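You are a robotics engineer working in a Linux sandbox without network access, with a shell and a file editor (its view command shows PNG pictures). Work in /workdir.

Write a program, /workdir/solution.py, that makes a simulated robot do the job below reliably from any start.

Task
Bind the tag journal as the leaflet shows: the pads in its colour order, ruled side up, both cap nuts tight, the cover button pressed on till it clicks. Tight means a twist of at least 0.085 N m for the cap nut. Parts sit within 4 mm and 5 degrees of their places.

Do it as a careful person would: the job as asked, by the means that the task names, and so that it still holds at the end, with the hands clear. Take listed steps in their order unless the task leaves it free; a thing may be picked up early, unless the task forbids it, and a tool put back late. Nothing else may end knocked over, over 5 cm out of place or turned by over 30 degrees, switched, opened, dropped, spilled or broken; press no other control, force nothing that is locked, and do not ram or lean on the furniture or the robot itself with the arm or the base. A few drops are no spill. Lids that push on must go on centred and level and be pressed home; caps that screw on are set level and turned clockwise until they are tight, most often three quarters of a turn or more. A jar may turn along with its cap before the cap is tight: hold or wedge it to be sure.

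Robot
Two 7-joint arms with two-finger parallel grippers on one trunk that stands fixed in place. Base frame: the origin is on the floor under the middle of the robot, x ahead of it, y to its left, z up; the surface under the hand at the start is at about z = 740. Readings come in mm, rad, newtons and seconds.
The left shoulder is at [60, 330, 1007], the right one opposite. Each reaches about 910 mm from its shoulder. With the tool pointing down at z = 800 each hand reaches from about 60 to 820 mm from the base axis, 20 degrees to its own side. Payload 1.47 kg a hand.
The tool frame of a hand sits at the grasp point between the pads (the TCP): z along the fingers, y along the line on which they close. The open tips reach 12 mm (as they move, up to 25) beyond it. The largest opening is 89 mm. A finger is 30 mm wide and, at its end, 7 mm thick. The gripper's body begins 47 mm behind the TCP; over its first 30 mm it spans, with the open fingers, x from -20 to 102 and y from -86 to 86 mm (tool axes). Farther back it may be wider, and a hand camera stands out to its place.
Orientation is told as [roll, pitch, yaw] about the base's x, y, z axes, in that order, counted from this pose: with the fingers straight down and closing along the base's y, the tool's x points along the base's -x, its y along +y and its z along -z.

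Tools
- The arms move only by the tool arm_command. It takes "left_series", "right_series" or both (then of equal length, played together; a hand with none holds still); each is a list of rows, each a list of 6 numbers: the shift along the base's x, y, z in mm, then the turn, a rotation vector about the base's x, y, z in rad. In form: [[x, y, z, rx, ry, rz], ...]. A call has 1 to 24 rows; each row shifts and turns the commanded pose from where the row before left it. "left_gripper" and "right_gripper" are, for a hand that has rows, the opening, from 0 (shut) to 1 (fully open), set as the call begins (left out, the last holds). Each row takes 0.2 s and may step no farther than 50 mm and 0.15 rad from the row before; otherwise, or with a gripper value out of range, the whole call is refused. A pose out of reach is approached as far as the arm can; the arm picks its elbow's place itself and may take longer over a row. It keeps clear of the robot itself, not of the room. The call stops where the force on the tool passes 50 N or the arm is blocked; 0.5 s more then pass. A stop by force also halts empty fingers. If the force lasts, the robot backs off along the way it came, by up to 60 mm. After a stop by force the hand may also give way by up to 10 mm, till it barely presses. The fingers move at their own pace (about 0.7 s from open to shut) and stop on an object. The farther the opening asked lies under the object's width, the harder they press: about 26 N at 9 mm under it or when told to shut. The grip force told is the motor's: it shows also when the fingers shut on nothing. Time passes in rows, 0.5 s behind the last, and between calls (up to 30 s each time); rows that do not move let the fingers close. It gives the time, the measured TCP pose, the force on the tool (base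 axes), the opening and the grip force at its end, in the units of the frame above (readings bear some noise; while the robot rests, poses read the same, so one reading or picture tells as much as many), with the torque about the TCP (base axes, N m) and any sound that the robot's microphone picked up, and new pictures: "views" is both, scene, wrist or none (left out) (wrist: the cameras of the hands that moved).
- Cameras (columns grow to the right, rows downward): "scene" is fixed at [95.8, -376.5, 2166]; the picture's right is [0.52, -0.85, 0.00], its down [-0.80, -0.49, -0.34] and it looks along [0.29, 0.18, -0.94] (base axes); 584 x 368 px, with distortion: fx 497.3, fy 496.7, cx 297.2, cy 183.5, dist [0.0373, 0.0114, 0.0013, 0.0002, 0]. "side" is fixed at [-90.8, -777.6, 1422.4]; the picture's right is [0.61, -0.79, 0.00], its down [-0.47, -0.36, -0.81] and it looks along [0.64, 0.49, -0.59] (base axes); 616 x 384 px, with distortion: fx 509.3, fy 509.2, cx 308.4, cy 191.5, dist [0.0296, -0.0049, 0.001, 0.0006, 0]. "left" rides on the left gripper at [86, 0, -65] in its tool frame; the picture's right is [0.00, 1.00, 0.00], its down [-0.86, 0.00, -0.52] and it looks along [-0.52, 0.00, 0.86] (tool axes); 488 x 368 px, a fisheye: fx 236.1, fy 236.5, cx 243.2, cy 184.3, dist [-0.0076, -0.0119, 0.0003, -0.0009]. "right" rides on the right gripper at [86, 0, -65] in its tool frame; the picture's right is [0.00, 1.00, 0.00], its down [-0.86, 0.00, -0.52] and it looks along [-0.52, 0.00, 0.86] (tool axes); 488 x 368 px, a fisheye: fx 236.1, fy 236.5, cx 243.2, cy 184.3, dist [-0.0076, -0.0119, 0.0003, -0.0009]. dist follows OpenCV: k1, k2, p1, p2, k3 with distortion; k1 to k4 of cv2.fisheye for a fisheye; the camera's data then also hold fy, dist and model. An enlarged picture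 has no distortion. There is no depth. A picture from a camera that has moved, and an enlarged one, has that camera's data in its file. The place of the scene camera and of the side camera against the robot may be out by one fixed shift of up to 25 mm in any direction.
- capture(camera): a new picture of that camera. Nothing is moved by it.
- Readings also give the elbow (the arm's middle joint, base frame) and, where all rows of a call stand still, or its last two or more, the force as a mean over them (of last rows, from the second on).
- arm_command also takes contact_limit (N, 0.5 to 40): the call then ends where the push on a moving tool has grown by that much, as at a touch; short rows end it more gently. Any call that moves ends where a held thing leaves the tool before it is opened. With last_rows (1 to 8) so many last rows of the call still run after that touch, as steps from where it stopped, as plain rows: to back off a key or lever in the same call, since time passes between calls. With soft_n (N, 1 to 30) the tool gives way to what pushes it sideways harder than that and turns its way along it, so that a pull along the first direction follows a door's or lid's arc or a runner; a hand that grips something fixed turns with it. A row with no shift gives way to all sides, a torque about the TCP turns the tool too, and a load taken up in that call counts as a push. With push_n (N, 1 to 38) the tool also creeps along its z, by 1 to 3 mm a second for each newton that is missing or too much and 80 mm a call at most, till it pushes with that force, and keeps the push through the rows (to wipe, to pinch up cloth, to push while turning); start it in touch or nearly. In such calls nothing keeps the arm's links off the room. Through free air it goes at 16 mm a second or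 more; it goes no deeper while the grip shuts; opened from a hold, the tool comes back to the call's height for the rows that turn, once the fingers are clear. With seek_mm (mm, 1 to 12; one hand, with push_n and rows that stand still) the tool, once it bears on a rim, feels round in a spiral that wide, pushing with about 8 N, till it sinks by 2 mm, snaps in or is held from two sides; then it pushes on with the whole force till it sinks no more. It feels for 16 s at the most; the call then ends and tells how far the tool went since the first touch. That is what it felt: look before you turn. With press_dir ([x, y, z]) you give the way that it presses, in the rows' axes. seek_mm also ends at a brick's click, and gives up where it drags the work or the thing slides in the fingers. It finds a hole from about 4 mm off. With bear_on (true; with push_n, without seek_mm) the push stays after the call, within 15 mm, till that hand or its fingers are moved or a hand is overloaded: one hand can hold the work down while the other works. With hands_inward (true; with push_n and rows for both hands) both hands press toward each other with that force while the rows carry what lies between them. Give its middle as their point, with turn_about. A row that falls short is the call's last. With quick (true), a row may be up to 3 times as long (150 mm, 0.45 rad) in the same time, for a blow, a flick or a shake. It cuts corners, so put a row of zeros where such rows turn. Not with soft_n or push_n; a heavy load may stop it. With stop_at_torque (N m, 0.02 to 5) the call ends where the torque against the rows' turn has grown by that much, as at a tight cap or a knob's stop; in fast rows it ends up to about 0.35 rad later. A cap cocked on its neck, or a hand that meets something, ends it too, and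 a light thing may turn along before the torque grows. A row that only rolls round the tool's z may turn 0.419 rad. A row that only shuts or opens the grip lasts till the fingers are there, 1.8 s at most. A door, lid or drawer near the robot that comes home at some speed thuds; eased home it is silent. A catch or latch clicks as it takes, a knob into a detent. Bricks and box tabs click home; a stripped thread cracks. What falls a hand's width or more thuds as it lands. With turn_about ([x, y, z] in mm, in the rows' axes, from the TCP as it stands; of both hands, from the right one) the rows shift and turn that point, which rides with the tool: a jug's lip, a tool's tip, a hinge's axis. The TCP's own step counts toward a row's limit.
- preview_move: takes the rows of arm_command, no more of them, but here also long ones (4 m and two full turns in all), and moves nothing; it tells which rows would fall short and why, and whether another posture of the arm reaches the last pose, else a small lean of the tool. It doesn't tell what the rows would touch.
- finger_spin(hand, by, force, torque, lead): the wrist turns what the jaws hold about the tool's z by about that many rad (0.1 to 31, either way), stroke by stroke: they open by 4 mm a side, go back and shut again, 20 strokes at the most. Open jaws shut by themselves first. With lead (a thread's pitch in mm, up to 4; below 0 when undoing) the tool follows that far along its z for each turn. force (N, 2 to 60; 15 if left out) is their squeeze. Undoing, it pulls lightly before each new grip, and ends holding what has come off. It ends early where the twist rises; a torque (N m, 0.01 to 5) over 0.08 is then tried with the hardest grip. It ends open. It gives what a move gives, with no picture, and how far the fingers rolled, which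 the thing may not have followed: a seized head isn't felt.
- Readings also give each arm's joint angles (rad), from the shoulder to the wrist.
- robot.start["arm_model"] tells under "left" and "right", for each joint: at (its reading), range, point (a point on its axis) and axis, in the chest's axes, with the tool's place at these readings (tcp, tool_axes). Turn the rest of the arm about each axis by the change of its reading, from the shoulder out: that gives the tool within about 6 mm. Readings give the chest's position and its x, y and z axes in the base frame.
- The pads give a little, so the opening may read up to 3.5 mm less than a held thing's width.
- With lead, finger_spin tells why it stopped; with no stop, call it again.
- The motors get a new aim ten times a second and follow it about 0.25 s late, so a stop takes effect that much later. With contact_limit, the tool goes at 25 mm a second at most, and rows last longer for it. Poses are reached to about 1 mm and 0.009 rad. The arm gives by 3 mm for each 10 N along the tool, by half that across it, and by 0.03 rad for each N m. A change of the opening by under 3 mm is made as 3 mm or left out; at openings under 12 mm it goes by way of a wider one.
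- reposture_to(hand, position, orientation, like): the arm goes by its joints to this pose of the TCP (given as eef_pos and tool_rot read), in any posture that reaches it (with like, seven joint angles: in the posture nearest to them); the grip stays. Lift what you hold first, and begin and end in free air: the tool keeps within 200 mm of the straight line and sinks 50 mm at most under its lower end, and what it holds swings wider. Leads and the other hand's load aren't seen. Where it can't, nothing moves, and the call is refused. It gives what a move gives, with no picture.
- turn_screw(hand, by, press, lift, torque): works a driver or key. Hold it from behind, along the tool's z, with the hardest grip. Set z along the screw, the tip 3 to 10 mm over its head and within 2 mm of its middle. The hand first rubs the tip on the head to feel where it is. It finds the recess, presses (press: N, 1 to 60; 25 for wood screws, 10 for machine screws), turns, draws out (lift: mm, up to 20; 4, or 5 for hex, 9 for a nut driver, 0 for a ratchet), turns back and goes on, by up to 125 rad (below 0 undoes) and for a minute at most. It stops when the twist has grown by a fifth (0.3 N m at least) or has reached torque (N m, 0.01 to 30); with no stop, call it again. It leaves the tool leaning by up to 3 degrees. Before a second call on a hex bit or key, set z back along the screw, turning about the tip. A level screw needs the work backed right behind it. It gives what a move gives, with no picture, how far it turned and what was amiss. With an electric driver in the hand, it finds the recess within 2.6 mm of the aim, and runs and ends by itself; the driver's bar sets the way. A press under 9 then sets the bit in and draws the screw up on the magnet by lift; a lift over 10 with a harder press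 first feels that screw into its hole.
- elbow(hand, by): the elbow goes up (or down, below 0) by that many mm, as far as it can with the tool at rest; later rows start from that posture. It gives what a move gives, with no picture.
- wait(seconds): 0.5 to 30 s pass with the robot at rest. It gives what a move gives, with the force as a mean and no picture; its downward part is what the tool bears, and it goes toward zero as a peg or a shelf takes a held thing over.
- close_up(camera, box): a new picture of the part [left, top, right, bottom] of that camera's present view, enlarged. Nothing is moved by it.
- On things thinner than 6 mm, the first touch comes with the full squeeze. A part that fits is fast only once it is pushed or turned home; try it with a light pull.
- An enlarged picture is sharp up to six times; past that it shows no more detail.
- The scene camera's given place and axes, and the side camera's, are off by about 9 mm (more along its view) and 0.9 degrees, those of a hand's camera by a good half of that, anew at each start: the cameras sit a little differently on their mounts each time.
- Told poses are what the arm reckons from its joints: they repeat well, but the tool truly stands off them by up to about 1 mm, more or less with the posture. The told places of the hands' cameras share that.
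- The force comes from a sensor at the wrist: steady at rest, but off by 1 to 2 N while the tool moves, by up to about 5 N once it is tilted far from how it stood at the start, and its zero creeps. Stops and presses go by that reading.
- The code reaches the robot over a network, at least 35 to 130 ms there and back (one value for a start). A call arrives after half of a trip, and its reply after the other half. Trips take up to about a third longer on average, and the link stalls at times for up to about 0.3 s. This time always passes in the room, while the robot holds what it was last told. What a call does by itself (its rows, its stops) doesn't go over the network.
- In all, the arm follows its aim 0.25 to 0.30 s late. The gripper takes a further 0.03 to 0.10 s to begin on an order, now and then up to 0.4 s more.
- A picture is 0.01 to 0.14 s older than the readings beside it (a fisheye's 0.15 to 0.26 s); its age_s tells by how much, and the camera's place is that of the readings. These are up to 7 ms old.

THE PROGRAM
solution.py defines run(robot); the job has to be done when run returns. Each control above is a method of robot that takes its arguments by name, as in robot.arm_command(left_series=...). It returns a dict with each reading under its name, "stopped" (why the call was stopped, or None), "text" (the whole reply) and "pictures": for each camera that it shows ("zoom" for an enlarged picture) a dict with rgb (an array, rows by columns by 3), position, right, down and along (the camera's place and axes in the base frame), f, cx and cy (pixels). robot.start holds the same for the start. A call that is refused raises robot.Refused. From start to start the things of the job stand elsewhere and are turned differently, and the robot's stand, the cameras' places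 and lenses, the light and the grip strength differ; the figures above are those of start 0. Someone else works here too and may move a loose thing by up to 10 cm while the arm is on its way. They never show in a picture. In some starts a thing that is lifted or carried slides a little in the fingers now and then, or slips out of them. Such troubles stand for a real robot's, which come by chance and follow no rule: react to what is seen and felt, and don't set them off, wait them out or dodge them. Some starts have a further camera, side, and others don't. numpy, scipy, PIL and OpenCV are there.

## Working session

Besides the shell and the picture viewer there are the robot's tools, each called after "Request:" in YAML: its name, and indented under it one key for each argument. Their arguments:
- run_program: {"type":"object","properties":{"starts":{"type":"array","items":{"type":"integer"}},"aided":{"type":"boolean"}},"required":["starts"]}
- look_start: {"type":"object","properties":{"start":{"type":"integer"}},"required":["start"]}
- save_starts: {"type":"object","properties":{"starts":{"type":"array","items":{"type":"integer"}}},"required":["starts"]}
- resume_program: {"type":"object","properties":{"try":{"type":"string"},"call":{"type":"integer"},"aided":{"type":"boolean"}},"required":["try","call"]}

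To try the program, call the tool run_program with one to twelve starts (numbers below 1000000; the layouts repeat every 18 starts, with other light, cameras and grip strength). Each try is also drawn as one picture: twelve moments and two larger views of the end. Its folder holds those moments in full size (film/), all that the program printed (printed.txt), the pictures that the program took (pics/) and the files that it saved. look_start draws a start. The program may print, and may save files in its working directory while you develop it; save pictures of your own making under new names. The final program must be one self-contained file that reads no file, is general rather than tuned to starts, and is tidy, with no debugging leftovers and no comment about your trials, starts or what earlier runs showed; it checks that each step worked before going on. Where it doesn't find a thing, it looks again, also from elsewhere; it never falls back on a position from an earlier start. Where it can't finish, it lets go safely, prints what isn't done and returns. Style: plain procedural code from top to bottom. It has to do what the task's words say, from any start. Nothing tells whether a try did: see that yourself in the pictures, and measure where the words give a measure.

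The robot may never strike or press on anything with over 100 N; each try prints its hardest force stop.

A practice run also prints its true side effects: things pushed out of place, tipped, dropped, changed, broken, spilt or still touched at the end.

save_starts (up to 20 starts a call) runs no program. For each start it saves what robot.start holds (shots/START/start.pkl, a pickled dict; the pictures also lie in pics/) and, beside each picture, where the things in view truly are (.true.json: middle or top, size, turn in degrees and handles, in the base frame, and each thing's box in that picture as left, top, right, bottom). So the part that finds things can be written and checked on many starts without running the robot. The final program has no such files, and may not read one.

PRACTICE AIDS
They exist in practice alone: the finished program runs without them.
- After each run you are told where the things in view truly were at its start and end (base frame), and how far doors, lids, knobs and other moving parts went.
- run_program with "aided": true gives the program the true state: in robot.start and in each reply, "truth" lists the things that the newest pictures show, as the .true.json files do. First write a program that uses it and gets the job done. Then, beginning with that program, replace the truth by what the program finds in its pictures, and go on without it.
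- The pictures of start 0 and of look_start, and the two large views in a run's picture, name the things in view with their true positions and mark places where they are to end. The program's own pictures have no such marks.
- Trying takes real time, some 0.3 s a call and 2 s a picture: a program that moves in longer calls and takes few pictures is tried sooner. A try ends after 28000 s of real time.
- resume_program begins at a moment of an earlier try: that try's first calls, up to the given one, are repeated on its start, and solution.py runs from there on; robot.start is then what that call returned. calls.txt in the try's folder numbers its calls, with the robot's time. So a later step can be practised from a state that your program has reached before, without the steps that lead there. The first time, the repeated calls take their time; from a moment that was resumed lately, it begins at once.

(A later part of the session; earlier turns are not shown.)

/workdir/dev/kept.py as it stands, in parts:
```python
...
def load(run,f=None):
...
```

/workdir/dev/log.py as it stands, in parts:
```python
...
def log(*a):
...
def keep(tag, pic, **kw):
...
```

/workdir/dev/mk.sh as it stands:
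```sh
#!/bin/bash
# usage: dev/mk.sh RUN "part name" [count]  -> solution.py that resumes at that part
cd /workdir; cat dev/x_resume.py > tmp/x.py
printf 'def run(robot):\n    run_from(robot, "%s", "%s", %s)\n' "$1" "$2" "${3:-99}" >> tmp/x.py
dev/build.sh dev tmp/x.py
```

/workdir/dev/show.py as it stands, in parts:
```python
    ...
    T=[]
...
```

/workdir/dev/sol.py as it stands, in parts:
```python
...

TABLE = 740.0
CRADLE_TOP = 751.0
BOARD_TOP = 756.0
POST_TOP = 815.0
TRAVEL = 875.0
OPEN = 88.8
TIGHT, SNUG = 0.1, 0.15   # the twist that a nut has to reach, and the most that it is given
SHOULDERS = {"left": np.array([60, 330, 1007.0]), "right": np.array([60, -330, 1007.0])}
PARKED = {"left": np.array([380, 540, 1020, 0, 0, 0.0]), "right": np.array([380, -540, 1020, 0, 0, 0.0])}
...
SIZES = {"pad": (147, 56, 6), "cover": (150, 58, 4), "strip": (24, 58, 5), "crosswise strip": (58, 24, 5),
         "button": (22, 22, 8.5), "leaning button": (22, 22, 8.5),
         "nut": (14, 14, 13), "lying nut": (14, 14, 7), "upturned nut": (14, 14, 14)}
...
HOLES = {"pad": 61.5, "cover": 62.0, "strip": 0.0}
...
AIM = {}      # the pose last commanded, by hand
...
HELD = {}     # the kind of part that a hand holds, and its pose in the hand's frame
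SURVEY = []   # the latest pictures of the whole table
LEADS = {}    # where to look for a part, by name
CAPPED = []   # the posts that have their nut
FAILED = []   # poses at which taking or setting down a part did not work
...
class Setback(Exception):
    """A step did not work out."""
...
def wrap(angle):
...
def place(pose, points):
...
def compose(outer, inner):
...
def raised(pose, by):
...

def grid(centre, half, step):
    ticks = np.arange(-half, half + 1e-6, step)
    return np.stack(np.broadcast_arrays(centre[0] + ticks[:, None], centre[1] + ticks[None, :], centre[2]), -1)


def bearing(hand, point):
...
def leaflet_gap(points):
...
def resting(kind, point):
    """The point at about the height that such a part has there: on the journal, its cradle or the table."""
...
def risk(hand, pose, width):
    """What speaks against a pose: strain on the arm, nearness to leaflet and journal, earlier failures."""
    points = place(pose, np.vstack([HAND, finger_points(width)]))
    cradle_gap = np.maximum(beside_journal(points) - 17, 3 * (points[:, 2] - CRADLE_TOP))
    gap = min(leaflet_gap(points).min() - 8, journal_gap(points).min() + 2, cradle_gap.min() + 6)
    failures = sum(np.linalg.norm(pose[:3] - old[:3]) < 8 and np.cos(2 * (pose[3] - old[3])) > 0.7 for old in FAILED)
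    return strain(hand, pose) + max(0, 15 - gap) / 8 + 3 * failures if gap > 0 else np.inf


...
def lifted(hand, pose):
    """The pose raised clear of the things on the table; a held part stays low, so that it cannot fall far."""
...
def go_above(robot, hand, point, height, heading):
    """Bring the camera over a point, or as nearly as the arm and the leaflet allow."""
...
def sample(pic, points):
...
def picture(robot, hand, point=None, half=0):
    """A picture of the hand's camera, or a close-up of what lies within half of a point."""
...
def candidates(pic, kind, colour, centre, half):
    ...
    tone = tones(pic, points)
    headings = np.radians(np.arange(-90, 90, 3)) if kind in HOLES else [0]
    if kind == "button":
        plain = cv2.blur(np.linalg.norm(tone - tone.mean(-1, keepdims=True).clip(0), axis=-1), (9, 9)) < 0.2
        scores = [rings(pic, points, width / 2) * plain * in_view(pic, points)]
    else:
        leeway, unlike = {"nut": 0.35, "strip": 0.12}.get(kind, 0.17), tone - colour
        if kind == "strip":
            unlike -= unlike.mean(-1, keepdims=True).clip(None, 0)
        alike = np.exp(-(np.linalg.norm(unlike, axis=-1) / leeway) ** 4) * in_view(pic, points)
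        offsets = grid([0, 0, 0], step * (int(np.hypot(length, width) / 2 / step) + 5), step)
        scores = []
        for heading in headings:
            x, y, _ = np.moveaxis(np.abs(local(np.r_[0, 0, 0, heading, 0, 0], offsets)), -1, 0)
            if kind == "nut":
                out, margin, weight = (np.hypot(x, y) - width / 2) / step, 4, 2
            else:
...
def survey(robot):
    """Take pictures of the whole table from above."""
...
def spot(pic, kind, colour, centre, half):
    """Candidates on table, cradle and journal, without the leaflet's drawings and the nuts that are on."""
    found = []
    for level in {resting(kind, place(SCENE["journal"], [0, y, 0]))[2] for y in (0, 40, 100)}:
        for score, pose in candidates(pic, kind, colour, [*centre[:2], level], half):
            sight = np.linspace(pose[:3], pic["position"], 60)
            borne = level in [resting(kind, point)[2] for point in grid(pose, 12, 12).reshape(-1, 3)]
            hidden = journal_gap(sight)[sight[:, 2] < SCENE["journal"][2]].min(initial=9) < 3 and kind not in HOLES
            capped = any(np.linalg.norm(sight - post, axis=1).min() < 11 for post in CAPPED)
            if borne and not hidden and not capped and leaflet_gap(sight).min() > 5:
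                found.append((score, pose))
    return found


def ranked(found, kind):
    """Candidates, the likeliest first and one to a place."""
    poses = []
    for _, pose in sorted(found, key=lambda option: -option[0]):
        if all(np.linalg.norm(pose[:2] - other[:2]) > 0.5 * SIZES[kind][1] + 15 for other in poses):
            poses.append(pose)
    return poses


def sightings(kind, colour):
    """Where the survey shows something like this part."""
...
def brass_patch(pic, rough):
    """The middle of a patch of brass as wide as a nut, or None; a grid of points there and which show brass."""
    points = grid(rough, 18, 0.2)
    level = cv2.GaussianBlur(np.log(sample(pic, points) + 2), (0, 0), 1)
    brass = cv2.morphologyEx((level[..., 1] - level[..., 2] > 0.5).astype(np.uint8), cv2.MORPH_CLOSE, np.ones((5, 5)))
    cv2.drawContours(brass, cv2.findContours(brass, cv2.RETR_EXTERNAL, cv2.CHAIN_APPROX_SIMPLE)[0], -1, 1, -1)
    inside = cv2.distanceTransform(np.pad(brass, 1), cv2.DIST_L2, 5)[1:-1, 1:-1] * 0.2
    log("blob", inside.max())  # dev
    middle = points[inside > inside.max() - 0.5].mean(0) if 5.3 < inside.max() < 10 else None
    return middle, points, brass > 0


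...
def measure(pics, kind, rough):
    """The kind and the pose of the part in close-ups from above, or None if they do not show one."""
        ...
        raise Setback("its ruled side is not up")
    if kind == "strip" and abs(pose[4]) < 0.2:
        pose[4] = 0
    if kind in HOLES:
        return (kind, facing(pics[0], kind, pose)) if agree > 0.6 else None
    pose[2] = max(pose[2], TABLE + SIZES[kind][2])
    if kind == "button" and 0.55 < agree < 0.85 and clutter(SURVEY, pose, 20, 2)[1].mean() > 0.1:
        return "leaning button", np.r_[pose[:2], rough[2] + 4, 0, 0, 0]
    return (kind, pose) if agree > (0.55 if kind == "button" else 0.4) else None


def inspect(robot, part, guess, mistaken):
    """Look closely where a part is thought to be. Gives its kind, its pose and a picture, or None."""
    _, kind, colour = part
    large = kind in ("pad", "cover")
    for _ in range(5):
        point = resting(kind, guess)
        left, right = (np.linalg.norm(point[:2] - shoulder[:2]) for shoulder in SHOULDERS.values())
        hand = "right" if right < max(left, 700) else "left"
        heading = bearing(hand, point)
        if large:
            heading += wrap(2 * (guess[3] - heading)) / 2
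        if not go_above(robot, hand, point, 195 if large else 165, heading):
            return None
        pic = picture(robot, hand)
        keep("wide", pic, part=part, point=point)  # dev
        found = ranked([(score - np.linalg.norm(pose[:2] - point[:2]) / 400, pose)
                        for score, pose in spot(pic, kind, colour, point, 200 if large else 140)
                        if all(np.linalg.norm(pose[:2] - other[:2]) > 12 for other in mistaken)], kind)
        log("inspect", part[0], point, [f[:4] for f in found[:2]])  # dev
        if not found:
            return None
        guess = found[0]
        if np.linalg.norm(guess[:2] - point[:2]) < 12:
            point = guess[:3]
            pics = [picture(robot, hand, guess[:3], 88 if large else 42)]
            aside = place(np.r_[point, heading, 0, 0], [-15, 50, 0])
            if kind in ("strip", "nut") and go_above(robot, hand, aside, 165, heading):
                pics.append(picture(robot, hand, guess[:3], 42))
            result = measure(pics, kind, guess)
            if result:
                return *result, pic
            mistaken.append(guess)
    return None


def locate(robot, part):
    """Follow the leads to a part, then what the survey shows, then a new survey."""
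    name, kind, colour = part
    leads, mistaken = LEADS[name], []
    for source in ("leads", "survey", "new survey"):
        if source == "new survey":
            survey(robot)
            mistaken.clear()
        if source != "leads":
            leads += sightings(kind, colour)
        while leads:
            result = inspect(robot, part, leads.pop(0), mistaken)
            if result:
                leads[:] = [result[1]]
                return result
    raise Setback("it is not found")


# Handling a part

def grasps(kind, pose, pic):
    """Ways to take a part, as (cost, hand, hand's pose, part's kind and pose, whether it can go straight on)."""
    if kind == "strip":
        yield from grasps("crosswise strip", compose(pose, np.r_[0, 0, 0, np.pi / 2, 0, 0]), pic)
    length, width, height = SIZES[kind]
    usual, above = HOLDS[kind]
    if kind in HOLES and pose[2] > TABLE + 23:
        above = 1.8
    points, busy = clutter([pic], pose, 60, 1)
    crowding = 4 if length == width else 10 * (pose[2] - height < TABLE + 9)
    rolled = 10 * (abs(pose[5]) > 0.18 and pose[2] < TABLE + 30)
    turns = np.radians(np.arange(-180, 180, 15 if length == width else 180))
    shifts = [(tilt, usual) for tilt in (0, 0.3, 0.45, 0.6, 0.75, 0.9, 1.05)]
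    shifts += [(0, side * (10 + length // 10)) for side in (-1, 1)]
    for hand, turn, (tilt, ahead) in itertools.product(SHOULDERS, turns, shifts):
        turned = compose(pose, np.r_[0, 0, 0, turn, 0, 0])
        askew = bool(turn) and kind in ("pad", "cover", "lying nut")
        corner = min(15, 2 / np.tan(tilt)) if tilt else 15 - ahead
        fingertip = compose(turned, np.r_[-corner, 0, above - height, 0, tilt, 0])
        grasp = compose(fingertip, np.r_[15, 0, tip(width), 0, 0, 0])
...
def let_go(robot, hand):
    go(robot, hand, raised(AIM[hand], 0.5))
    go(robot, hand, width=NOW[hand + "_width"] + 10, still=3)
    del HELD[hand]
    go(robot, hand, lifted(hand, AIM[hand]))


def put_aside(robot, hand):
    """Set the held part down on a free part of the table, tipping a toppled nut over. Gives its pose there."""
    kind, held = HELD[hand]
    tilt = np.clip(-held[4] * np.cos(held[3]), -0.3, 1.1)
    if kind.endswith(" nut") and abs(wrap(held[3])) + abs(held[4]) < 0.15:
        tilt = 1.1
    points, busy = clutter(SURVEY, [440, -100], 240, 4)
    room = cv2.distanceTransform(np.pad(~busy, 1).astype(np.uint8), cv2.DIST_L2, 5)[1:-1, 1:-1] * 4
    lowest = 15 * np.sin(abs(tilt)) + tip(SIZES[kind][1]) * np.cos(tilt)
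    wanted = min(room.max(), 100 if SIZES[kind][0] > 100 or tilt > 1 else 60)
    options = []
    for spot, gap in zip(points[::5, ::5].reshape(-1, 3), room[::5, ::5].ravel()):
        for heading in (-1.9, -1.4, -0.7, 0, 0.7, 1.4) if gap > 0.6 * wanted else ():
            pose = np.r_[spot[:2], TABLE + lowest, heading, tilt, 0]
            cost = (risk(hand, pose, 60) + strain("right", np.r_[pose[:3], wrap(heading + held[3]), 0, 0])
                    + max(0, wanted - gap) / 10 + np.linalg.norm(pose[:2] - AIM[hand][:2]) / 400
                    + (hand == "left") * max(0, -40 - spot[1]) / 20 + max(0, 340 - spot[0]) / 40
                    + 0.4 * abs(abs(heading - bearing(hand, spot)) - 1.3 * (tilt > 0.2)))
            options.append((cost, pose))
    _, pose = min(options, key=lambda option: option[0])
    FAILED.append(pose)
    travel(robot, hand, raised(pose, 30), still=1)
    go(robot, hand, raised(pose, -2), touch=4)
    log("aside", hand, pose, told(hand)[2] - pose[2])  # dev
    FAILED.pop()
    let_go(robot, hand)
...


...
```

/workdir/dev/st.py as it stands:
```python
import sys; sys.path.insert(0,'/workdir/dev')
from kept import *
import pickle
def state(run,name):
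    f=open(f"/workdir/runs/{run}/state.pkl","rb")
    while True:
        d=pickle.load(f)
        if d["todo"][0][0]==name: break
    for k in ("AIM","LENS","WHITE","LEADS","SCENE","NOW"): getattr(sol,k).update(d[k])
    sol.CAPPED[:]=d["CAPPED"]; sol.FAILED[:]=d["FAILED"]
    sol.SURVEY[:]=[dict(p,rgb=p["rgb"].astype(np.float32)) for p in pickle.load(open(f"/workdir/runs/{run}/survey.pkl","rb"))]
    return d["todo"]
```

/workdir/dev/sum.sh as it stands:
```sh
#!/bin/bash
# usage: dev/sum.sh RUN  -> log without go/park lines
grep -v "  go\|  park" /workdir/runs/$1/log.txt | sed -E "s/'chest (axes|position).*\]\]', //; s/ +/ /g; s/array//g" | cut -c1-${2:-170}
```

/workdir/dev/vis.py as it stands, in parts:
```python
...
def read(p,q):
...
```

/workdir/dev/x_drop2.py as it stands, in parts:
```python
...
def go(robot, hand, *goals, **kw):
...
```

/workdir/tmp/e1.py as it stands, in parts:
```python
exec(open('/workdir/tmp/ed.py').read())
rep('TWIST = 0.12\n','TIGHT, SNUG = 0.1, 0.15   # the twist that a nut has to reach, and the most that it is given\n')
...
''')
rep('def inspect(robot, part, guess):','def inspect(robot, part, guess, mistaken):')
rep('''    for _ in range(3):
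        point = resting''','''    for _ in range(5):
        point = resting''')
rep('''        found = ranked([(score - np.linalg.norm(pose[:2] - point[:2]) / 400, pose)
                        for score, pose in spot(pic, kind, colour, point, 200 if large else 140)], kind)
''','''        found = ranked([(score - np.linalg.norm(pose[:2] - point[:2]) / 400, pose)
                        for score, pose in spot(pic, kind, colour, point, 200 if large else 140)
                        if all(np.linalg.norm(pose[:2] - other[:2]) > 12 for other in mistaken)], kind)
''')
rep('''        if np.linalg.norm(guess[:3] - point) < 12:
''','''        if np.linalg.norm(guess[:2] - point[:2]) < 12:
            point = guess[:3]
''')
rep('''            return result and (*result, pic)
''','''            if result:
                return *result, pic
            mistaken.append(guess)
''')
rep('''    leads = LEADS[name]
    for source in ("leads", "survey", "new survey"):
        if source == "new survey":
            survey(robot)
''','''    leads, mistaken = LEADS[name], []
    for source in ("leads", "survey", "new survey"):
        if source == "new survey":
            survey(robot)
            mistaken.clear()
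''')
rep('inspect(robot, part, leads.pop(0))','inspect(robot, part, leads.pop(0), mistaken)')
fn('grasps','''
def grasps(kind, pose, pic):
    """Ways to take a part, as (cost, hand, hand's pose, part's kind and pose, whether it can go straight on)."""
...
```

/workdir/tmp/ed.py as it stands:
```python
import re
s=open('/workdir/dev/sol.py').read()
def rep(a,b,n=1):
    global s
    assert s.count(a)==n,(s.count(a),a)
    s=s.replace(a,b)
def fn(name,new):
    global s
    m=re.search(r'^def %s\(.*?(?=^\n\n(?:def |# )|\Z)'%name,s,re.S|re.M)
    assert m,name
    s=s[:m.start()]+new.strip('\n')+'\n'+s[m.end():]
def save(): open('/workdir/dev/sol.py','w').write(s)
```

View /workdir/tmp/m.png

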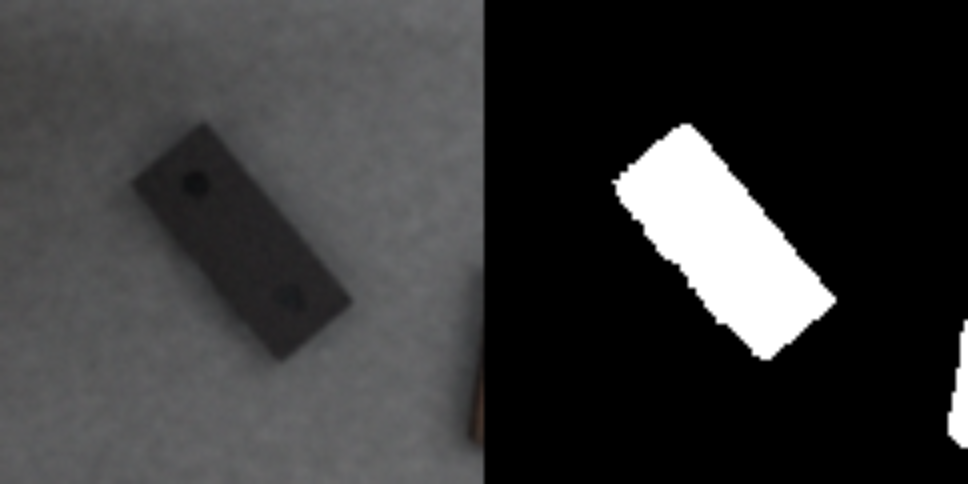

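```bash
cd /workdir && diff <(head -1144 runs/033_start33/solution.py) dev/sol.py; cat > tmp/a.py <<'E'
exec(open('/workdir/dev/st.py').read())
state('033_start33','strip')
D=load('033_start33',lambda d:d['tag']=='wide' and 630<d['t']<730)
F=load('033_start33',lambda d:d['tag']=='fit' and 630<d['t']<730)
print(FAILED)
for d in D:
    f=[f for f in F if f['t']>d['t']][0]
    pose=f['end'].copy(); pose[4]=0
    print(d['t'],pose)
    for p in (pose,compose(pose, np.r_[0, 0, 0, np.pi, 0, 0])):
        for o in sorted(grasps('strip',p,d['pic']),key=lambda o:o[0])[:2]: print('  ',o[:4],o[5])
E
python3 tmp/a.py
```

```text
[array([ 489.15, -396.39,  774.57,   -0.31,    0.  ,   -0.  ])]
636.7 [638.67  -8.92 753.18  -0.22   0.    -0.12]
   (np.float64(1.0837706678849428), 'right', array([639.23,  -6.48, 773.94,   1.35,  -0.12,  -0.  ]), 'crosswise strip') False
   (np.float64(1.2303885974740365), 'right', array([639.23,  -6.48, 773.94,  -1.79,   0.12,   0.  ]), 'crosswise strip') False
   (np.float64(1.0837706678849428), 'right', array([639.23,  -6.48, 773.94,   1.35,  -0.12,   0.  ]), 'crosswise strip') False
   (np.float64(1.2303885974740365), 'right', array([639.23,  -6.48, 773.94,  -1.79,   0.12,   0.  ]), 'crosswise strip') False
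664.8 [620.12 -39.44 743.97  -0.87   0.     0.  ]
   (np.float64(0.1354377395873242), 'right', array([617.5 , -36.42, 761.16,  -0.87,  -0.  ,   0.  ]), 'strip') True
   (np.float64(0.17995816727569577), 'right', array([622.66, -42.53, 761.16,   2.27,  -0.  ,  -0.  ]), 'strip') True
   (np.float64(0.13543773958732422), 'right', array([617.5 , -36.42, 761.16,  -0.87,   0.  ,   0.  ]), 'strip') True
   (np.float64(0.17995816727569577), 'right', array([622.66, -42.53, 761.16,   2.27,  -0.  ,  -0.  ]), 'strip') True
693.4 [620.01 -40.04 744.23  -0.88   0.     0.  ]
   (np.float64(0.1360606252146974), 'right', array([617.43, -36.98, 761.42,  -0.88,  -0.  ,   0.  ]), 'strip') True
   (np.float64(0.17933767837446563), 'right', array([622.54, -43.13, 761.42,   2.26,  -0.  ,  -0.  ]), 'strip') True
   (np.float64(0.13606062521469733), 'right', array([617.43, -36.98, 761.42,  -0.88,  -0.  ,   0.  ]), 'strip') True
   (np.float64(0.17933767837446563), 'right', array([622.54, -43.13, 761.42,   2.26,  -0.  ,  -0.  ]), 'strip') True
720.8 [618.82 -40.05 743.87  -0.88   0.     0.01]
   (np.float64(0.13637115698579527), 'right', array([616.18, -37.04, 761.07,  -0.88,  -0.  ,   0.01]), 'strip') True
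   (np.float64(0.17903023265478968), 'right', array([621.29, -43.2 , 761.07,   2.26,  -0.  ,  -0.01]), 'strip') True
   (np.float64(0.13637115698579524), 'right', array([616.18, -37.04, 761.07,  -0.88,  -0.  ,   0.01]), 'strip') True
   (np.float64(0.17903023265478968), 'right', array([621.29, -43.2 , 761.07,   2.26,  -0.  ,  -0.01]), 'strip') True
```

```bash
cd /workdir && dev/sum.sh 033_start30 150 | grep -v "facing\|pin post\|journal\|blob\|line up\|in hand\|lower" | sed 's/\. /  /g; s/ -0\b/ 0/g; s/  */ /g' | awk '/PART/{print} /draw|DROP|SETBACK|grasp/{print}' | awk '{c[$2]++; if ($2!="draw" && $2!="grasp" || c[$2]%6==1) print}' | head -70
```

```text
130 PART pad 1
140 grasp pad 0.1 right [499.53 113.46 775.19 0.21 0 0 ] True
149 DROP pad [453.7 -43.2 813.2 0.1 0 0 ]
150 SETBACK pad 1 forced drop
188 PART pad 2
222 PART pad 3
239 DROP pad [ 450.4 -106.5 826.1 0.12 0 0 ]
241 SETBACK pad 3 forced drop
261 draw [ 447.63 -112.55 778.78 0.51 0 0 ] [-63.59 -48.54 0 ] [ 384 -160.5 764.6 0.51 0 0 ] None
282 grasp pad 10.06 right [ 450.47 -119.93 769.1 0.13 0.01 0.28] True
357 draw [ 447.12 -114.76 777.83 0.51 0 0 ] [-63.37 -48.83 0 ] [ 385.5 -162.4 764.5 0.51 0 0 ] None
373 SETBACK pad 3 it could not be brought to its place
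382 grasp pad 10.06 right [ 450.52 -119.56 768.72 0.13 0 0.27] True
457 draw [ 447.35 -114.36 777.52 0.51 0 0 ] [-63.64 -48.47 0 ] [ 383.3 -162.4 764.4 0.51 0 0 ] None
478 grasp pad 10.06 right [ 451.29 -118.99 768.47 0.14 0.01 0.26] True
506 SETBACK pad 3 it could not be brought to its place
559 draw [ 449.04 -114.31 777.06 0.51 0 0 ] [-63.64 -48.47 0 ] [ 386.3 -161.6 764.4 0.51 0 0 ] None
580 grasp pad 10.06 right [ 452.7 -119.02 768.07 0.13 0.01 0.25] True
640 SETBACK pad 3 it could not be brought to its place
661 draw [ 451.02 -114.45 776.97 0.5 0 0 ] [-63.64 -48.48 0 ] [ 388.4 -162 764.3 0.5 0 0 ] None
682 grasp pad 10.13 right [ 454.5 -118.51 767.79 0.14 0.01 0.24] True
734 SETBACK pad 3 the fingers did not close on it
769 PART pad 4
797 DROP pad [408.6 85.8 800.9 0.46 0 0 ]
798 SETBACK pad 4 forced drop
819 SETBACK pad 4 stopped in row 9 (right hand): the held thing left the tool
831 grasp pad 12.43 right [383.15 -95.92 768.92 0.22 0.03 0.27] False
859 draw [407.98 -97.74 777.14 0.59 0 0 ] [ -3.78 -17.6 0 ] [ 405 -114.6 776.9 0.59 0 0 ] None
928 grasp pad 12.38 right [387.62 -95.7 768.75 0.19 0.02 0.26] False
956 draw [412.72 -95.82 777.15 0.59 0 0 ] [ -3.25 -17.7 0 ] [ 409.7 -113.8 776.7 0.58 0 0 ] None
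957 SETBACK pad 4 it could not be brought to its place
1032 grasp pad 12.27 right [393.65 -94.94 768.59 0.15 0.02 0.26] False
1060 draw [418.35 -93.91 777.17 0.58 0 0 ] [ -2.6 -17.81 0 ] [ 415.1 -111.7 776.7 0.58 0 0 ] None
1093 SETBACK pad 4 it could not be brought to its place
1135 grasp pad 12.17 right [400.34 -94.28 768.91 0.12 0.02 0.27] False
1162 draw [425.15 -92.79 777.07 0.58 0 0 ] [ -1.99 -17.89 0 ] [ 423.7 -109.7 776.7 0.58 0 0 ] None
1227 SETBACK pad 4 it could not be brought to its place
1236 grasp pad 12.11 right [403.74 -94.73 768.4 0.07 0.02 0.26] False
1270 draw [ 429.56 -100.68 769.07 0.56 0 0 ] [ -1.3 -17.95 0 ] [ 428.8 -117.3 770 0.55 0 0.01] None
1271 SETBACK pad 4 the fingers did not close on it
1336 PART pad 5
1370 PART pad 6
1388 DROP pad [ 435.3 -273.8 851.9 0.14 0.01 0 ]
1390 SETBACK pad 6 forced drop
1398 grasp pad 0.84 right [ 436.58 -279.71 767.3 0.11 0.01 0.17] True
1420 PART pad 7
1453 SETBACK pad 7 stopped in row 2 (right hand): the held thing left the tool
1462 PART cover
1482 DROP cover [ 425.5 -254 852.7 0.05 0.01 0 ]
1483 SETBACK cover forced drop
1501 DROP cover [ 412.4 -212.2 850.6 0.01 0.02 0 ]
1502 SETBACK cover forced drop
1532 SETBACK cover stopped in row 5 (right hand): the held thing left the tool
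1562 PART strip
1578 grasp strip 0.04 right [637.24 20.27 775.2 0.16 0 0.02] True
1588 DROP strip [ 627.2 -144 852.5 0.04 0 0 ]
1590 SETBACK strip forced drop
1613 DROP crosswise strip [ 581.2 -128.8 850.3 1.39 0.27 0 ]
1615 SETBACK strip forced drop
1656 PART first cap nut
1700 DROP lying nut [352.2 -21.2 806.3 0.27 0.97 0 ]
1702 SETBACK first cap nut forced drop
1732 DROP lying nut [337.6 -95.2 809.6 1.56 0.49 0.01]
1734 SETBACK first cap nut forced drop
1788 grasp nut 0.01 right [329.25 -18.39 769.27 0.79 0 0 ] True
1981 PART second cap nut
2007 DROP nut [ 627.5 -217 859.1 0 0 0 ]
2008 SETBACK second cap nut forced drop
2195 PART button
```

```bash
cd /workdir && awk '($1>=715 && $1<=752) || ($1>=1245 && $1<=1320)' runs/033_start30/log.txt | grep -v "facing\|  park" | sed -E 's/\[[^]]*\] ([0-9.]+ \[[^]]*\] (None|stopped))/\1/' | sed 's/\. /  /g; s/ -0\b/ 0/g; s/  */ /g' | cut -c1-150; python3 dev/kept.py 033_start30 245 1320 "d['tag']=='wide' and int(d['t']) in (249,250,251,252,253,254,720,721,722,723,724,725,726,727,728,729,739,740,741,742,743,744,745,746,747,828,829,830,831,1254,1255,1256,1257,1258,1259,1260,1278,1279,1280,1281,1282,1283,1284)"
```

```text
715 go right [ 366.4 -122.3 874.7 0 0.25 0.01] 88.8 [0.9, 1.2, 0.8] None []
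715 inspect pad 3 [ 431.49 -121.88 756 ] [array([ 431.49, -121.88, 756 , 0 ])]
715 measure pad [ 430.86 -122.88 745.16 0.01 0.01 0.01] [1.]
715 grasp pad 1.72 right [ 434.59 -122.78 761.28 0.01 0.01 0.01] True
718 go right [ 434.4 -123 811.4 0.01 0.02 0.01] 68.1 [0.7, 1.1, 0.7] None []
721 go right [ 434.8 -123.2 771 0.01 0.01 0.01] 68.1 [0.6, 1.0, 1.1] stopped in row 11 (right hand): the force on the tool changed by as much as was a
721 pick pad right [ 434.59 -122.78 761.28 0.01 0.01 0.01] 9.72 68.1
722 go right [ 434.9 -122.4 771.7 0.01 0.01 0.01] 72.0 [1.3, 0.1, 3.0] None []
723 go right [ 434 -123.1 800.8 0.01 0.01 0.01] 72.0 [0.7, 1.2, 0.8] None []
726 go right [ 430.9 -122.6 810 0.51 0 0 ] 0.0 [0.7, 1.4, 0.7] None []
729 go right [ 430.2 -122.8 770.4 0.51 0 0 ] 0.0 [0.2, 0.8, 1.9] stopped in row 11 (right hand): the force on the tool changed by as much as was asked
733 draw [ 430.86 -122.88 769.73 0.51 0 0 ] [-41.7 -16.93 0 ] [ 390.6 -139.3 770.3 0.51 0 0 ] None
734 go right [ 389.1 -140.7 797.7 0.51 0 0 ] 0.0 [0.8, 1.0, 0.9] None []
734 SETBACK pad 3 the fingers did not close on it
736 go right [ 388.9 -140.6 933.9 0.51 0 0 ] 0.0 [0.5, 1.1, 0.8] None []
743 go right [ 366.4 -123.1 874.7 0.01 0.25 0 ] 88.8 [0.8, 1.2, 0.6] None []
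743 inspect pad 3 [ 430.86 -122.88 756 ] [array([ 394.86, -134.88, 756 , 0.16])]
745 go right [ 331.7 -145.4 874.2 0.16 0.26 0 ] 88.8 [1.1, 1.2, 1.0] None []
745 inspect pad 3 [ 394.86 -134.88 756 ] [array([ 394.86, -134.88, 756 , 0.16])]
745 measure pad [ 394.26 -134.22 744.98 0.14 0.01 0.01] [1.]
745 grasp pad 0.04 right [ 397.84 -133.63 761.13 0.14 0.01 0.01] True
748 go right [ 398.2 -134 811.3 0.14 0.01 0.01] 68.1 [0.8, 1.3, 1.3] None []
751 go right [ 397 -133.7 760.9 0.14 0.01 0 ] 68.1 [1.1, 0.8, 1.0] None []
1247 draw [427.71 -92.31 776.93 0.57 0 0 ] [ -1.3 -17.95 0 ] [ 427.1 -108 770 0.58 0 0 ] None
1248 go right [ 426.1 -110.3 797.5 0.58 0 0 ] 0.0 [0.5, 0.8, 0.8] None []
1252 go right [362.9 -89 873.1 0.07 0.25 0 ] 88.8 [0.3, 1.3, 0.3] None []
1252 inspect pad 4 [427.71 -92.31 756 ] [array([ 431.71, -100.31, 756 , 0.05])]
1252 measure pad [ 429.56 -100.68 744.5 0.07 0.01 0.01] [1.]
1252 grasp pad 1.31 right [ 433.17 -100.85 760.65 0.07 0.01 0.01] True
1255 go right [ 433 -101.7 810.2 0.07 0.01 0.01] 68.1 [0.5, 0.8, 0.4] None []
1257 go right [ 432.4 -100.2 773.2 0.07 0.01 0 ] 68.1 [0.4, 0.3, 2.3] stopped in row 10 (right hand): the force on the tool changed by as much as was 
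1257 pick pad right [ 433.17 -100.85 760.65 0.07 0.01 0.01] 12.55 68.1
1259 go right [ 432.7 -101.2 771.8 0.07 0.01 0 ] 72.0 [0.5, 0.8, 0.4] None []
1260 go right [ 432.1 -101.7 802.3 0.07 0.01 0 ] 72.0 [0.4, 0.7, 0.8] None []
1263 go right [ 430 -101 808.7 0.55 0 0.01] 0.0 [-0.1, 0.6, 0.4] None []
1266 go right [ 429.3 -101.4 770.1 0.55 0 0 ] 0.0 [0.7, 0.5, 1.4] stopped in row 10 (right hand): the force on the tool changed by as much as was aske
1270 draw [ 429.56 -100.68 769.07 0.56 0 0 ] [ -1.3 -17.95 0 ] [ 428.8 -117.3 770 0.55 0 0.01] None
1271 go right [ 428.3 -117.9 797.4 0.55 0 0 ] 0.0 [0.5, 0.7, 0.6] None []
1271 SETBACK pad 4 the fingers did not close on it
1273 go right [ 427.7 -118.3 933.9 0.55 0 0 ] 0.0 [0.4, 0.7, 0.4] None []
1280 go right [365.9 -96.6 874.4 0.07 0.24 0 ] 88.8 [0.6, 0.6, 0.3] None []
1280 inspect pad 4 [ 429.56 -100.68 756 ] [array([ 429.56, -112.68, 756 , 0.1 ])]
1283 go right [ 366 -106.2 874.6 0.1 0.24 0 ] 88.8 [0.9, 1.1, 0.1] None []
1283 inspect pad 4 [ 429.56 -112.68 756 ] [array([ 433.56, -116.68, 756 , 0.1 ])]
1283 measure pad [ 430.37 -115.47 744.87 0.11 0 0 ] [1.]
1283 grasp pad 2.07 right [ 406.58 -112.87 761.15 0.11 0 0 ] False
1286 go right [ 406.1 -112.6 811.2 0.11 0 0 ] 67.6 [0.7, 0.8, 0.7] None []
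1290 go right [ 406.2 -113.1 761.9 0.11 0 0 ] 67.6 [0.0, 0.7, 0.6] None []
1292 go right [ 406.2 -113.2 762 0.11 0 0 ] 55.9 [0.0, 0.4, 0.7] None []
1292 pick pad right [ 406.58 -112.87 761.15 0.11 0 0 ] 0.75 55.9
1294 go right [ 359.4 -181 792.1 0.7 0 0 ] 55.9 [0.6, 0.7, 0.3] None []
1297 go right [ 359.9 -179.7 762 0.7 0.01 0 ] 55.9 [0.3, 1.2, 1.3] stopped in row 8 (right hand): the force on the tool changed by as much as was aske
1297 aside right [ 360 -180 761.89 0.7 0 0 ] 0.11
1298 go right [ 359.8 -179.8 761.9 0.7 0.01 0 ] 55.9 [0.7, 1.2, 0.8] None []
1299 go right [ 359.9 -179.7 762 0.7 0.01 0 ] 66.0 [0.6, 1.0, 0.4] None []
1301 go right [ 359.4 -179.6 874.9 0.7 0.01 0 ] 66.0 [0.8, 0.6, 0.5] None []
1302 go right [ 359.9 -180.3 935.1 0.7 0.01 0 ] 66.0 [0.6, 0.7, 0.2] None []
1308 go right [ 330.7 -204.6 874.6 0.7 0.25 0 ] 88.8 [0.7, 0.7, 0.6] None []
1308 inspect pad 4 [ 378.34 -163.98 756 ] [array([ 378.34, -163.98, 756 , 0.68])]
1308 measure pad [ 378.57 -163.12 744.95 0.7 0 0.01] [1.]
1308 grasp pad 0.02 right [ 381.23 -160.74 761.11 0.7 0 0.01] True
1311 go right [ 381.3 -159.8 811.4 0.7 0 0.01] 68.1 [0.6, 0.7, 0.8] None []
1314 go right [ 381.7 -160.5 760.4 0.7 0 0.01] 68.1 [0.5, 0.7, 0.5] None []
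1316 go right [ 382.1 -160.5 762.1 0.7 0 0.01] 55.9 [0.2, 0.1, 6.5] None []
1316 pick pad right [ 381.23 -160.74 761.11 0.7 0 0.01] 0.71 55.9
1318 go right [ 410.5 -200.8 852.1 0.02 0.01 0 ] 55.9 [0.8, 0.7, 0.0] None []
```

View /workdir/tmp/m.png

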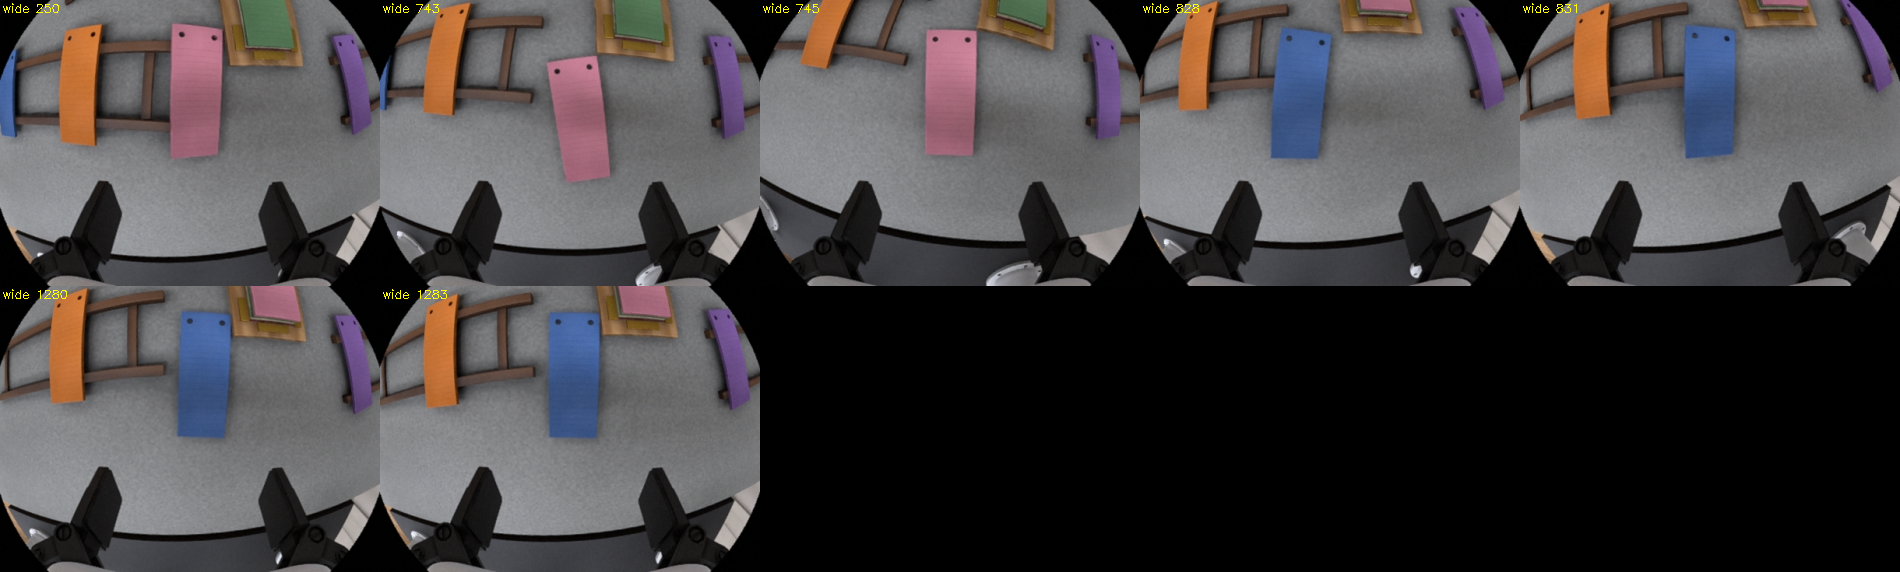

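```bash
cd /workdir && cat dev/x_resume.py; awk '($2>=238 && $2<=252) || ($2>=816 && $2<=832)' runs/033_start30/calls.txt; grep -n "rolled" dev/sol_v3.py dev/sol_v2.py; for r in runs/029* runs/027* runs/028*; do grep -h "grasp \(pad\|cover\)" $r/log.txt | awk -v r=$r '{s=$0; gsub(/[\[\]]/," "); if (($11>0.15||$11<-0.15)) print r, s}' | head -5; done
```

```text
def run_from(robot, run, name, only=99):
    todo = restore(robot, run, name)
    for hand in SHOULDERS: note(hand, robot.start)
    try:
        for part in todo[:only]:
            checkpoint([part])
            pin = persist(robot, part[0], find_target, part[1])
            persist(robot, part[0], fit_part, part, pin)
        clear_hands(robot, "end")
    except Setback as e:
        print("not done", e)
129 239.2 s arm_command
130 240.6 s arm_command
131 242.2 s arm_command
132 245.1 s reposture_to
133 250.0 s arm_command
134 250.1 s capture
135 250.3 s close_up
393 816.3 s arm_command
394 818.8 s arm_command
395 820.2 s arm_command
396 823.0 s reposture_to
397 828.5 s arm_command
398 828.6 s capture
399 831.0 s arm_command
400 831.1 s capture
401 831.3 s close_up
runs/029_start28 302 grasp pad 3 1.52 right [ 459.76 -149.41  783.28    0.12    0.27   -0.04] True
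runs/029_start28 388 grasp pad 4 0.87 right [ 445.69 -148.22  784.76   -0.      0.3    -0.  ] True
runs/029_start28 550 grasp pad 6 0.88 right [ 429.08 -141.74  788.06    0.04    0.35   -0.01] True
runs/029_start28 600 grasp pad 7 0.93 right [ 452.55 -142.16  797.48    0.09    0.48   -0.04] True
runs/029_start31 233 grasp pad 2 0.03 right [ 536.2  -141.52  774.13    0.07    0.17   -0.02] True
runs/029_start31 281 grasp pad 3 0.17 right [ 532.98 -150.91  777.11    0.06    0.21   -0.01] True
runs/029_start31 368 grasp pad 4 1.84 right [ 566.31 -146.84  788.71    0.      0.36   -0.01] True
runs/029_start31 422 grasp pad 5 1.39 right [ 561.18 -144.3   791.44   -0.01    0.41    0.  ] True
runs/029_start31 442 grasp pad 5 1.97 right [ 564.25 -144.3   792.59    0.02    0.42   -0.01] True
runs/029_start34 316 grasp pad 2 2.01 right [ 487.74 -146.16  783.95    0.09    0.28   -0.02] True
runs/029_start34 338 grasp pad 2 0.63 right [ 552.93 -138.75  809.69   -0.02    0.37    0.01] True
runs/029_start34 540 grasp pad 5 0.92 right [ 418.11 -146.69  782.34    0.08    0.27   -0.01] True
runs/029_start34 663 grasp pad 7 0.81 right [ 426.72 -149.41  788.96    0.      0.38   -0.  ] True
runs/029_start35 259 grasp pad 3 2.08 right [ 467.54 -196.27  783.72   -0.05    0.29    0.02] True
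runs/027_start31 447 grasp cover inf left [ 658.72 -222.89  767.19   -3.14   -0.     -0.21] False
runs/027_start31 534 grasp cover 2.02 right [ 558.32 -213.45  768.89   -0.01    0.01    0.34] False
runs/027_start31 560 grasp cover 5.03 right [ 559.58 -208.54  769.85   -0.02    0.01    0.39] False
runs/027_start31 579 grasp cover 8.03 right [ 559.96 -209.19  769.86   -0.02    0.01    0.37] False
runs/027_start31 605 grasp cover 11.03 right [ 560.92 -208.25  769.92   -0.04    0.01    0.38] False
runs/028_start31 447 grasp cover inf left [ 659.54 -222.95  767.25   -3.15    0.01   -0.2 ] False
runs/028_start31 461 grasp cover inf left [ 660.67 -228.35  766.84   -3.17   -0.     -0.19] False
```

```bash
cd /workdir && cat > tmp/e.py <<'E'
exec(open('/workdir/tmp/ed.py').read())
rep('''    if kind in HOLES and pose[2] > TABLE + 23:
        above = 1.8
''','''    if kind in HOLES and (pose[2] > TABLE + 23 or abs(pose[5]) > 0.15):
        above = 1.8
''')
rep('''    rolled = 10 * (abs(pose[5]) > 0.18 and pose[2] < TABLE + 30)
''','''    rolled = 10 * (abs(pose[5]) > 0.32 and pose[2] < TABLE + 30)
''')
rep("unlike -= unlike.mean(-1, keepdims=True).clip(None, 0)","unlike -= unlike.mean(-1, keepdims=True).clip(None, 0.08)")
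rep("if 5.3 < inside.max() < 10 else None","if 5.8 < inside.max() < 10 else None")
rep('''if agree > (0.55 if kind == "button" else 0.4) else None''','''if agree > 0.55 else None''')
fn('inspect','''
def inspect(robot, part, guess, mistaken):
    """Look closely where a part is thought to be.

    Gives its kind, its pose and a picture, or None; and the other places round about that look like it.
    """
    _, kind, colour = part
    large = kind in ("pad", "cover")
    point = resting(kind, guess)
    left, right = (np.linalg.norm(point[:2] - shoulder[:2]) for shoulder in SHOULDERS.values())
    hand = "right" if right < max(left, 700) else "left"
    heading = bearing(hand, point)
    if large:
        heading += wrap(2 * (guess[3] - heading)) / 2
    if not go_above(robot, hand, point, 195 if large else 165, heading):
        return None, []
    pic = picture(robot, hand)
    keep("wide", pic, part=part, point=point)  # dev
    found = ranked([(score - np.linalg.norm(pose[:2] - point[:2]) / 400, pose)
                    for score, pose in spot(pic, kind, colour, point, 200 if large else 140)
                    if not is_near(pose, mistaken, 12)], kind)[:3]
    log("inspect", part[0], point, [f[:4] for f in found])  # dev
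    if not found or not is_near(point, found[:1], 12):
        return None, found
    guess = found.pop(0)
    pics = [picture(robot, hand, guess[:3], 88 if large else 42)]
    aside = place(np.r_[guess[:3], heading, 0, 0], [-15, 50, 0])
    if kind in ("strip", "nut") and go_above(robot, hand, aside, 165, heading):
        pics.append(picture(robot, hand, guess[:3], 42))
    result = measure(pics, kind, guess)
    if not result:
        mistaken.append(guess)
    return result and (*result, pic), found
''')
save()
E
python3 - <<'E'
import re
print(open('/workdir/tmp/e.py').read().count('fn('))
E
for r in runs/02[6-9]* runs/033*; do grep -h "measure nut\|measure button" $r/log.txt; done | sed -E 's/.*measure (nut|button).*\[([^]]*)\]$/\1 \2/' | awk '{m=0; for(i=2;i<=NF;i++) if($i>m) m=$i; printf "%s %.1f\n",$1,m}' | sort | uniq -c
```

```text
1
      8 button 0.4
     16 button 0.5
      2 button 0.8
      1 button 0.9
     22 button 1.0
      9 nut 0.4
     12 nut 0.5
      1 nut 0.6
      4 nut 0.7
     20 nut 0.8
      3 nut 0.9
     36 nut 1.0
```

```bash
cd /workdir && cat > tmp/e.py <<'E'
exec(open('/workdir/tmp/ed.py').read())
rep('''    if kind in HOLES and pose[2] > TABLE + 23:
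        above = 1.8
''','''    if kind in HOLES and (pose[2] > TABLE + 23 or abs(pose[5]) > 0.15):
        above = 1.8
''')
rep('''    rolled = 10 * (abs(pose[5]) > 0.18 and pose[2] < TABLE + 30)
''','''    rolled = 10 * (abs(pose[5]) > 0.32 and pose[2] < TABLE + 30)
''')
rep("unlike -= unlike.mean(-1, keepdims=True).clip(None, 0)","unlike -= unlike.mean(-1, keepdims=True).clip(None, 0.08)")
rep("if 5.3 < inside.max() < 10 else None","if 5.8 < inside.max() < 10 else None")
rep('''if agree > (0.55 if kind == "button" else 0.4) else None''','''if agree > (0.55 if kind == "button" else 0.6) else None''')
rep('''CAPPED = []   #''','''VISITED = []  # where the present search has looked already
CAPPED = []   #''')
rep('''def grid(centre''','''def is_near(pose, others, distance):
    return any(np.linalg.norm(pose[:2] - other[:2]) < distance for other in others)


def grid(centre''')
rep('''        if all(np.linalg.norm(pose[:2] - other[:2]) > 0.5 * SIZES[kind][1] + 15 for other in poses):''',
    '''        if not is_near(pose, poses, 0.5 * SIZES[kind][1] + 15):''')
rep('''            if borne and not hidden and not capped and leaflet_gap(sight).min() > 5:''',
    '''            if pose[0] > TABLE_EDGE and borne and not hidden and not capped and leaflet_gap(sight).min() > 5:''')
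rep('''TABLE = 740.0
''','''TABLE = 740.0
TABLE_EDGE = 270.0
''')
fn('inspect','''
def inspect(robot, part, guess):
    """Look closely where a part is thought to be.

    Gives its kind, its pose and a picture, or else None; and the places round about that look like it.
    """
    _, kind, colour = part
    large = kind in ("pad", "cover")
    point = resting(kind, guess)
    left, right = (np.linalg.norm(point[:2] - shoulder[:2]) for shoulder in SHOULDERS.values())
    hand = "right" if right < max(left, 700) else "left"
    heading = bearing(hand, point)
    if large:
        heading += wrap(2 * (guess[3] - heading)) / 2
    if not go_above(robot, hand, point, 195 if large else 165, heading):
        return None, []
    pic = picture(robot, hand)
    keep("wide", pic, part=part, point=point)  # dev
    found = ranked([(score - np.linalg.norm(pose[:2] - point[:2]) / 400, pose)
                    for score, pose in spot(pic, kind, colour, point, 200 if large else 140)], kind)
    log("inspect", part[0], point, [f[:4] for f in found[:3]])  # dev
    rough = next((pose for pose in found if is_near(pose, [point], 12)), None)
    others = [pose for pose in found if not is_near(pose, VISITED, 10)][:2]
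    if rough is None:
        return None, others
    pics = [picture(robot, hand, rough[:3], 88 if large else 42)]
    aside = place(np.r_[rough[:3], heading, 0, 0], [-15, 50, 0])
    if kind in ("strip", "nut") and go_above(robot, hand, aside, 165, heading):
        pics.append(picture(robot, hand, rough[:3], 42))
    result = measure(pics, kind, rough)
    return result and (*result, pic), others
''')
fn('locate','''
def locate(robot, part):
    """Follow the leads to a part, then what the survey shows, then a new survey."""
    name, kind, colour = part
    leads = LEADS[name]
    for source in ("leads", "survey", "new survey"):
        if source == "new survey":
            survey(robot)
            VISITED.clear()
        if source != "leads":
            leads[:] = sightings(kind, colour)
        most = len(VISITED) + 14
        while leads and len(VISITED) < most:
            guess = leads.pop(0)
            if not is_near(guess, VISITED, 10):
                VISITED.append(guess)
                result, others = inspect(robot, part, guess)
                if result:
                    leads[:], VISITED[:] = [result[1]], []
                    return result
                leads[:0] = others
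    raise Setback("it is not found")
''')
rep('''                    + 0.4 * abs(abs(heading - bearing(hand, spot)) - 1.3 * (tilt > 0.2)))''',
'''                    + 0.4 * abs(abs(heading - bearing(hand, spot)) - 1.3 * (tilt > 0.2)) + is_near(pose, FAILED, 30))''')
rep('''    failures = sum(np.linalg.norm(pose[:3] - old[:3]) < 8 and''','''    failures = sum(np.linalg.norm(pose[:3] - old[:3]) < 8 and''')
rep('''    del HELD[hand]
    go(robot, hand, lifted(hand, AIM[hand]))
''','''    del HELD[hand]
    go(robot, hand, raised(AIM[hand], 25))
    go(robot, hand, lifted(hand, AIM[hand]), width=OPEN)
''')
save()
E
python3 tmp/e.py; cat > tmp/a.py <<'E'
exec(open('/workdir/dev/st.py').read())
import glob
for r in ['033_start33','033_start28','033_start30','033_start31','033_start34','033_start35']:
    state(r,'pad 1')
    pic=SURVEY[0]
    ims=[]
    for pic in (SURVEY[0],SURVEY[3],SURVEY[8]):
        pts=grid([300,pic['position'][1],740],150,1.5)
        ims.append(sample(pic,pts).clip(0,255).astype(np.uint8)[::-1,::-1,::-1])
    cv2.imwrite(f'/workdir/tmp/r{r}.png',np.vstack(ims))
cv2.imwrite('/workdir/tmp/m.png',np.hstack([cv2.imread(f) for f in sorted(glob.glob('/workdir/tmp/r033*.png'))]))
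E
python3 tmp/a.py
```

```text
(no output)
```

View /workdir/tmp/m.png

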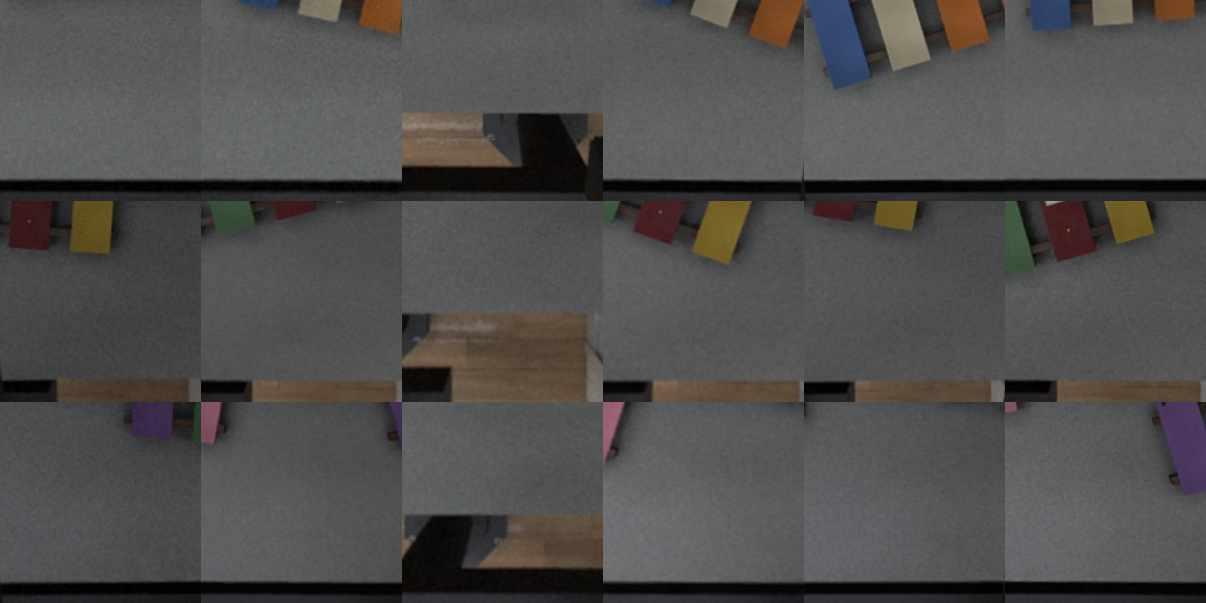

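```bash
cd /workdir && cat > tmp/e.py <<'E'
exec(open('/workdir/tmp/ed.py').read())
rep('''TABLE_EDGE = 270.0
''','')
rep('''OPEN = 88.8
''','''OPEN = 88.8
NEAREST = 240.0           # nearer than this, the cameras see the robot's own stand
''')
rep("pose[0] > TABLE_EDGE","pose[0] > NEAREST")
save()
E
python3 tmp/e.py; dev/mk.sh 033_start30 "pad 3" 1
```

```text
1198 solution.py
```

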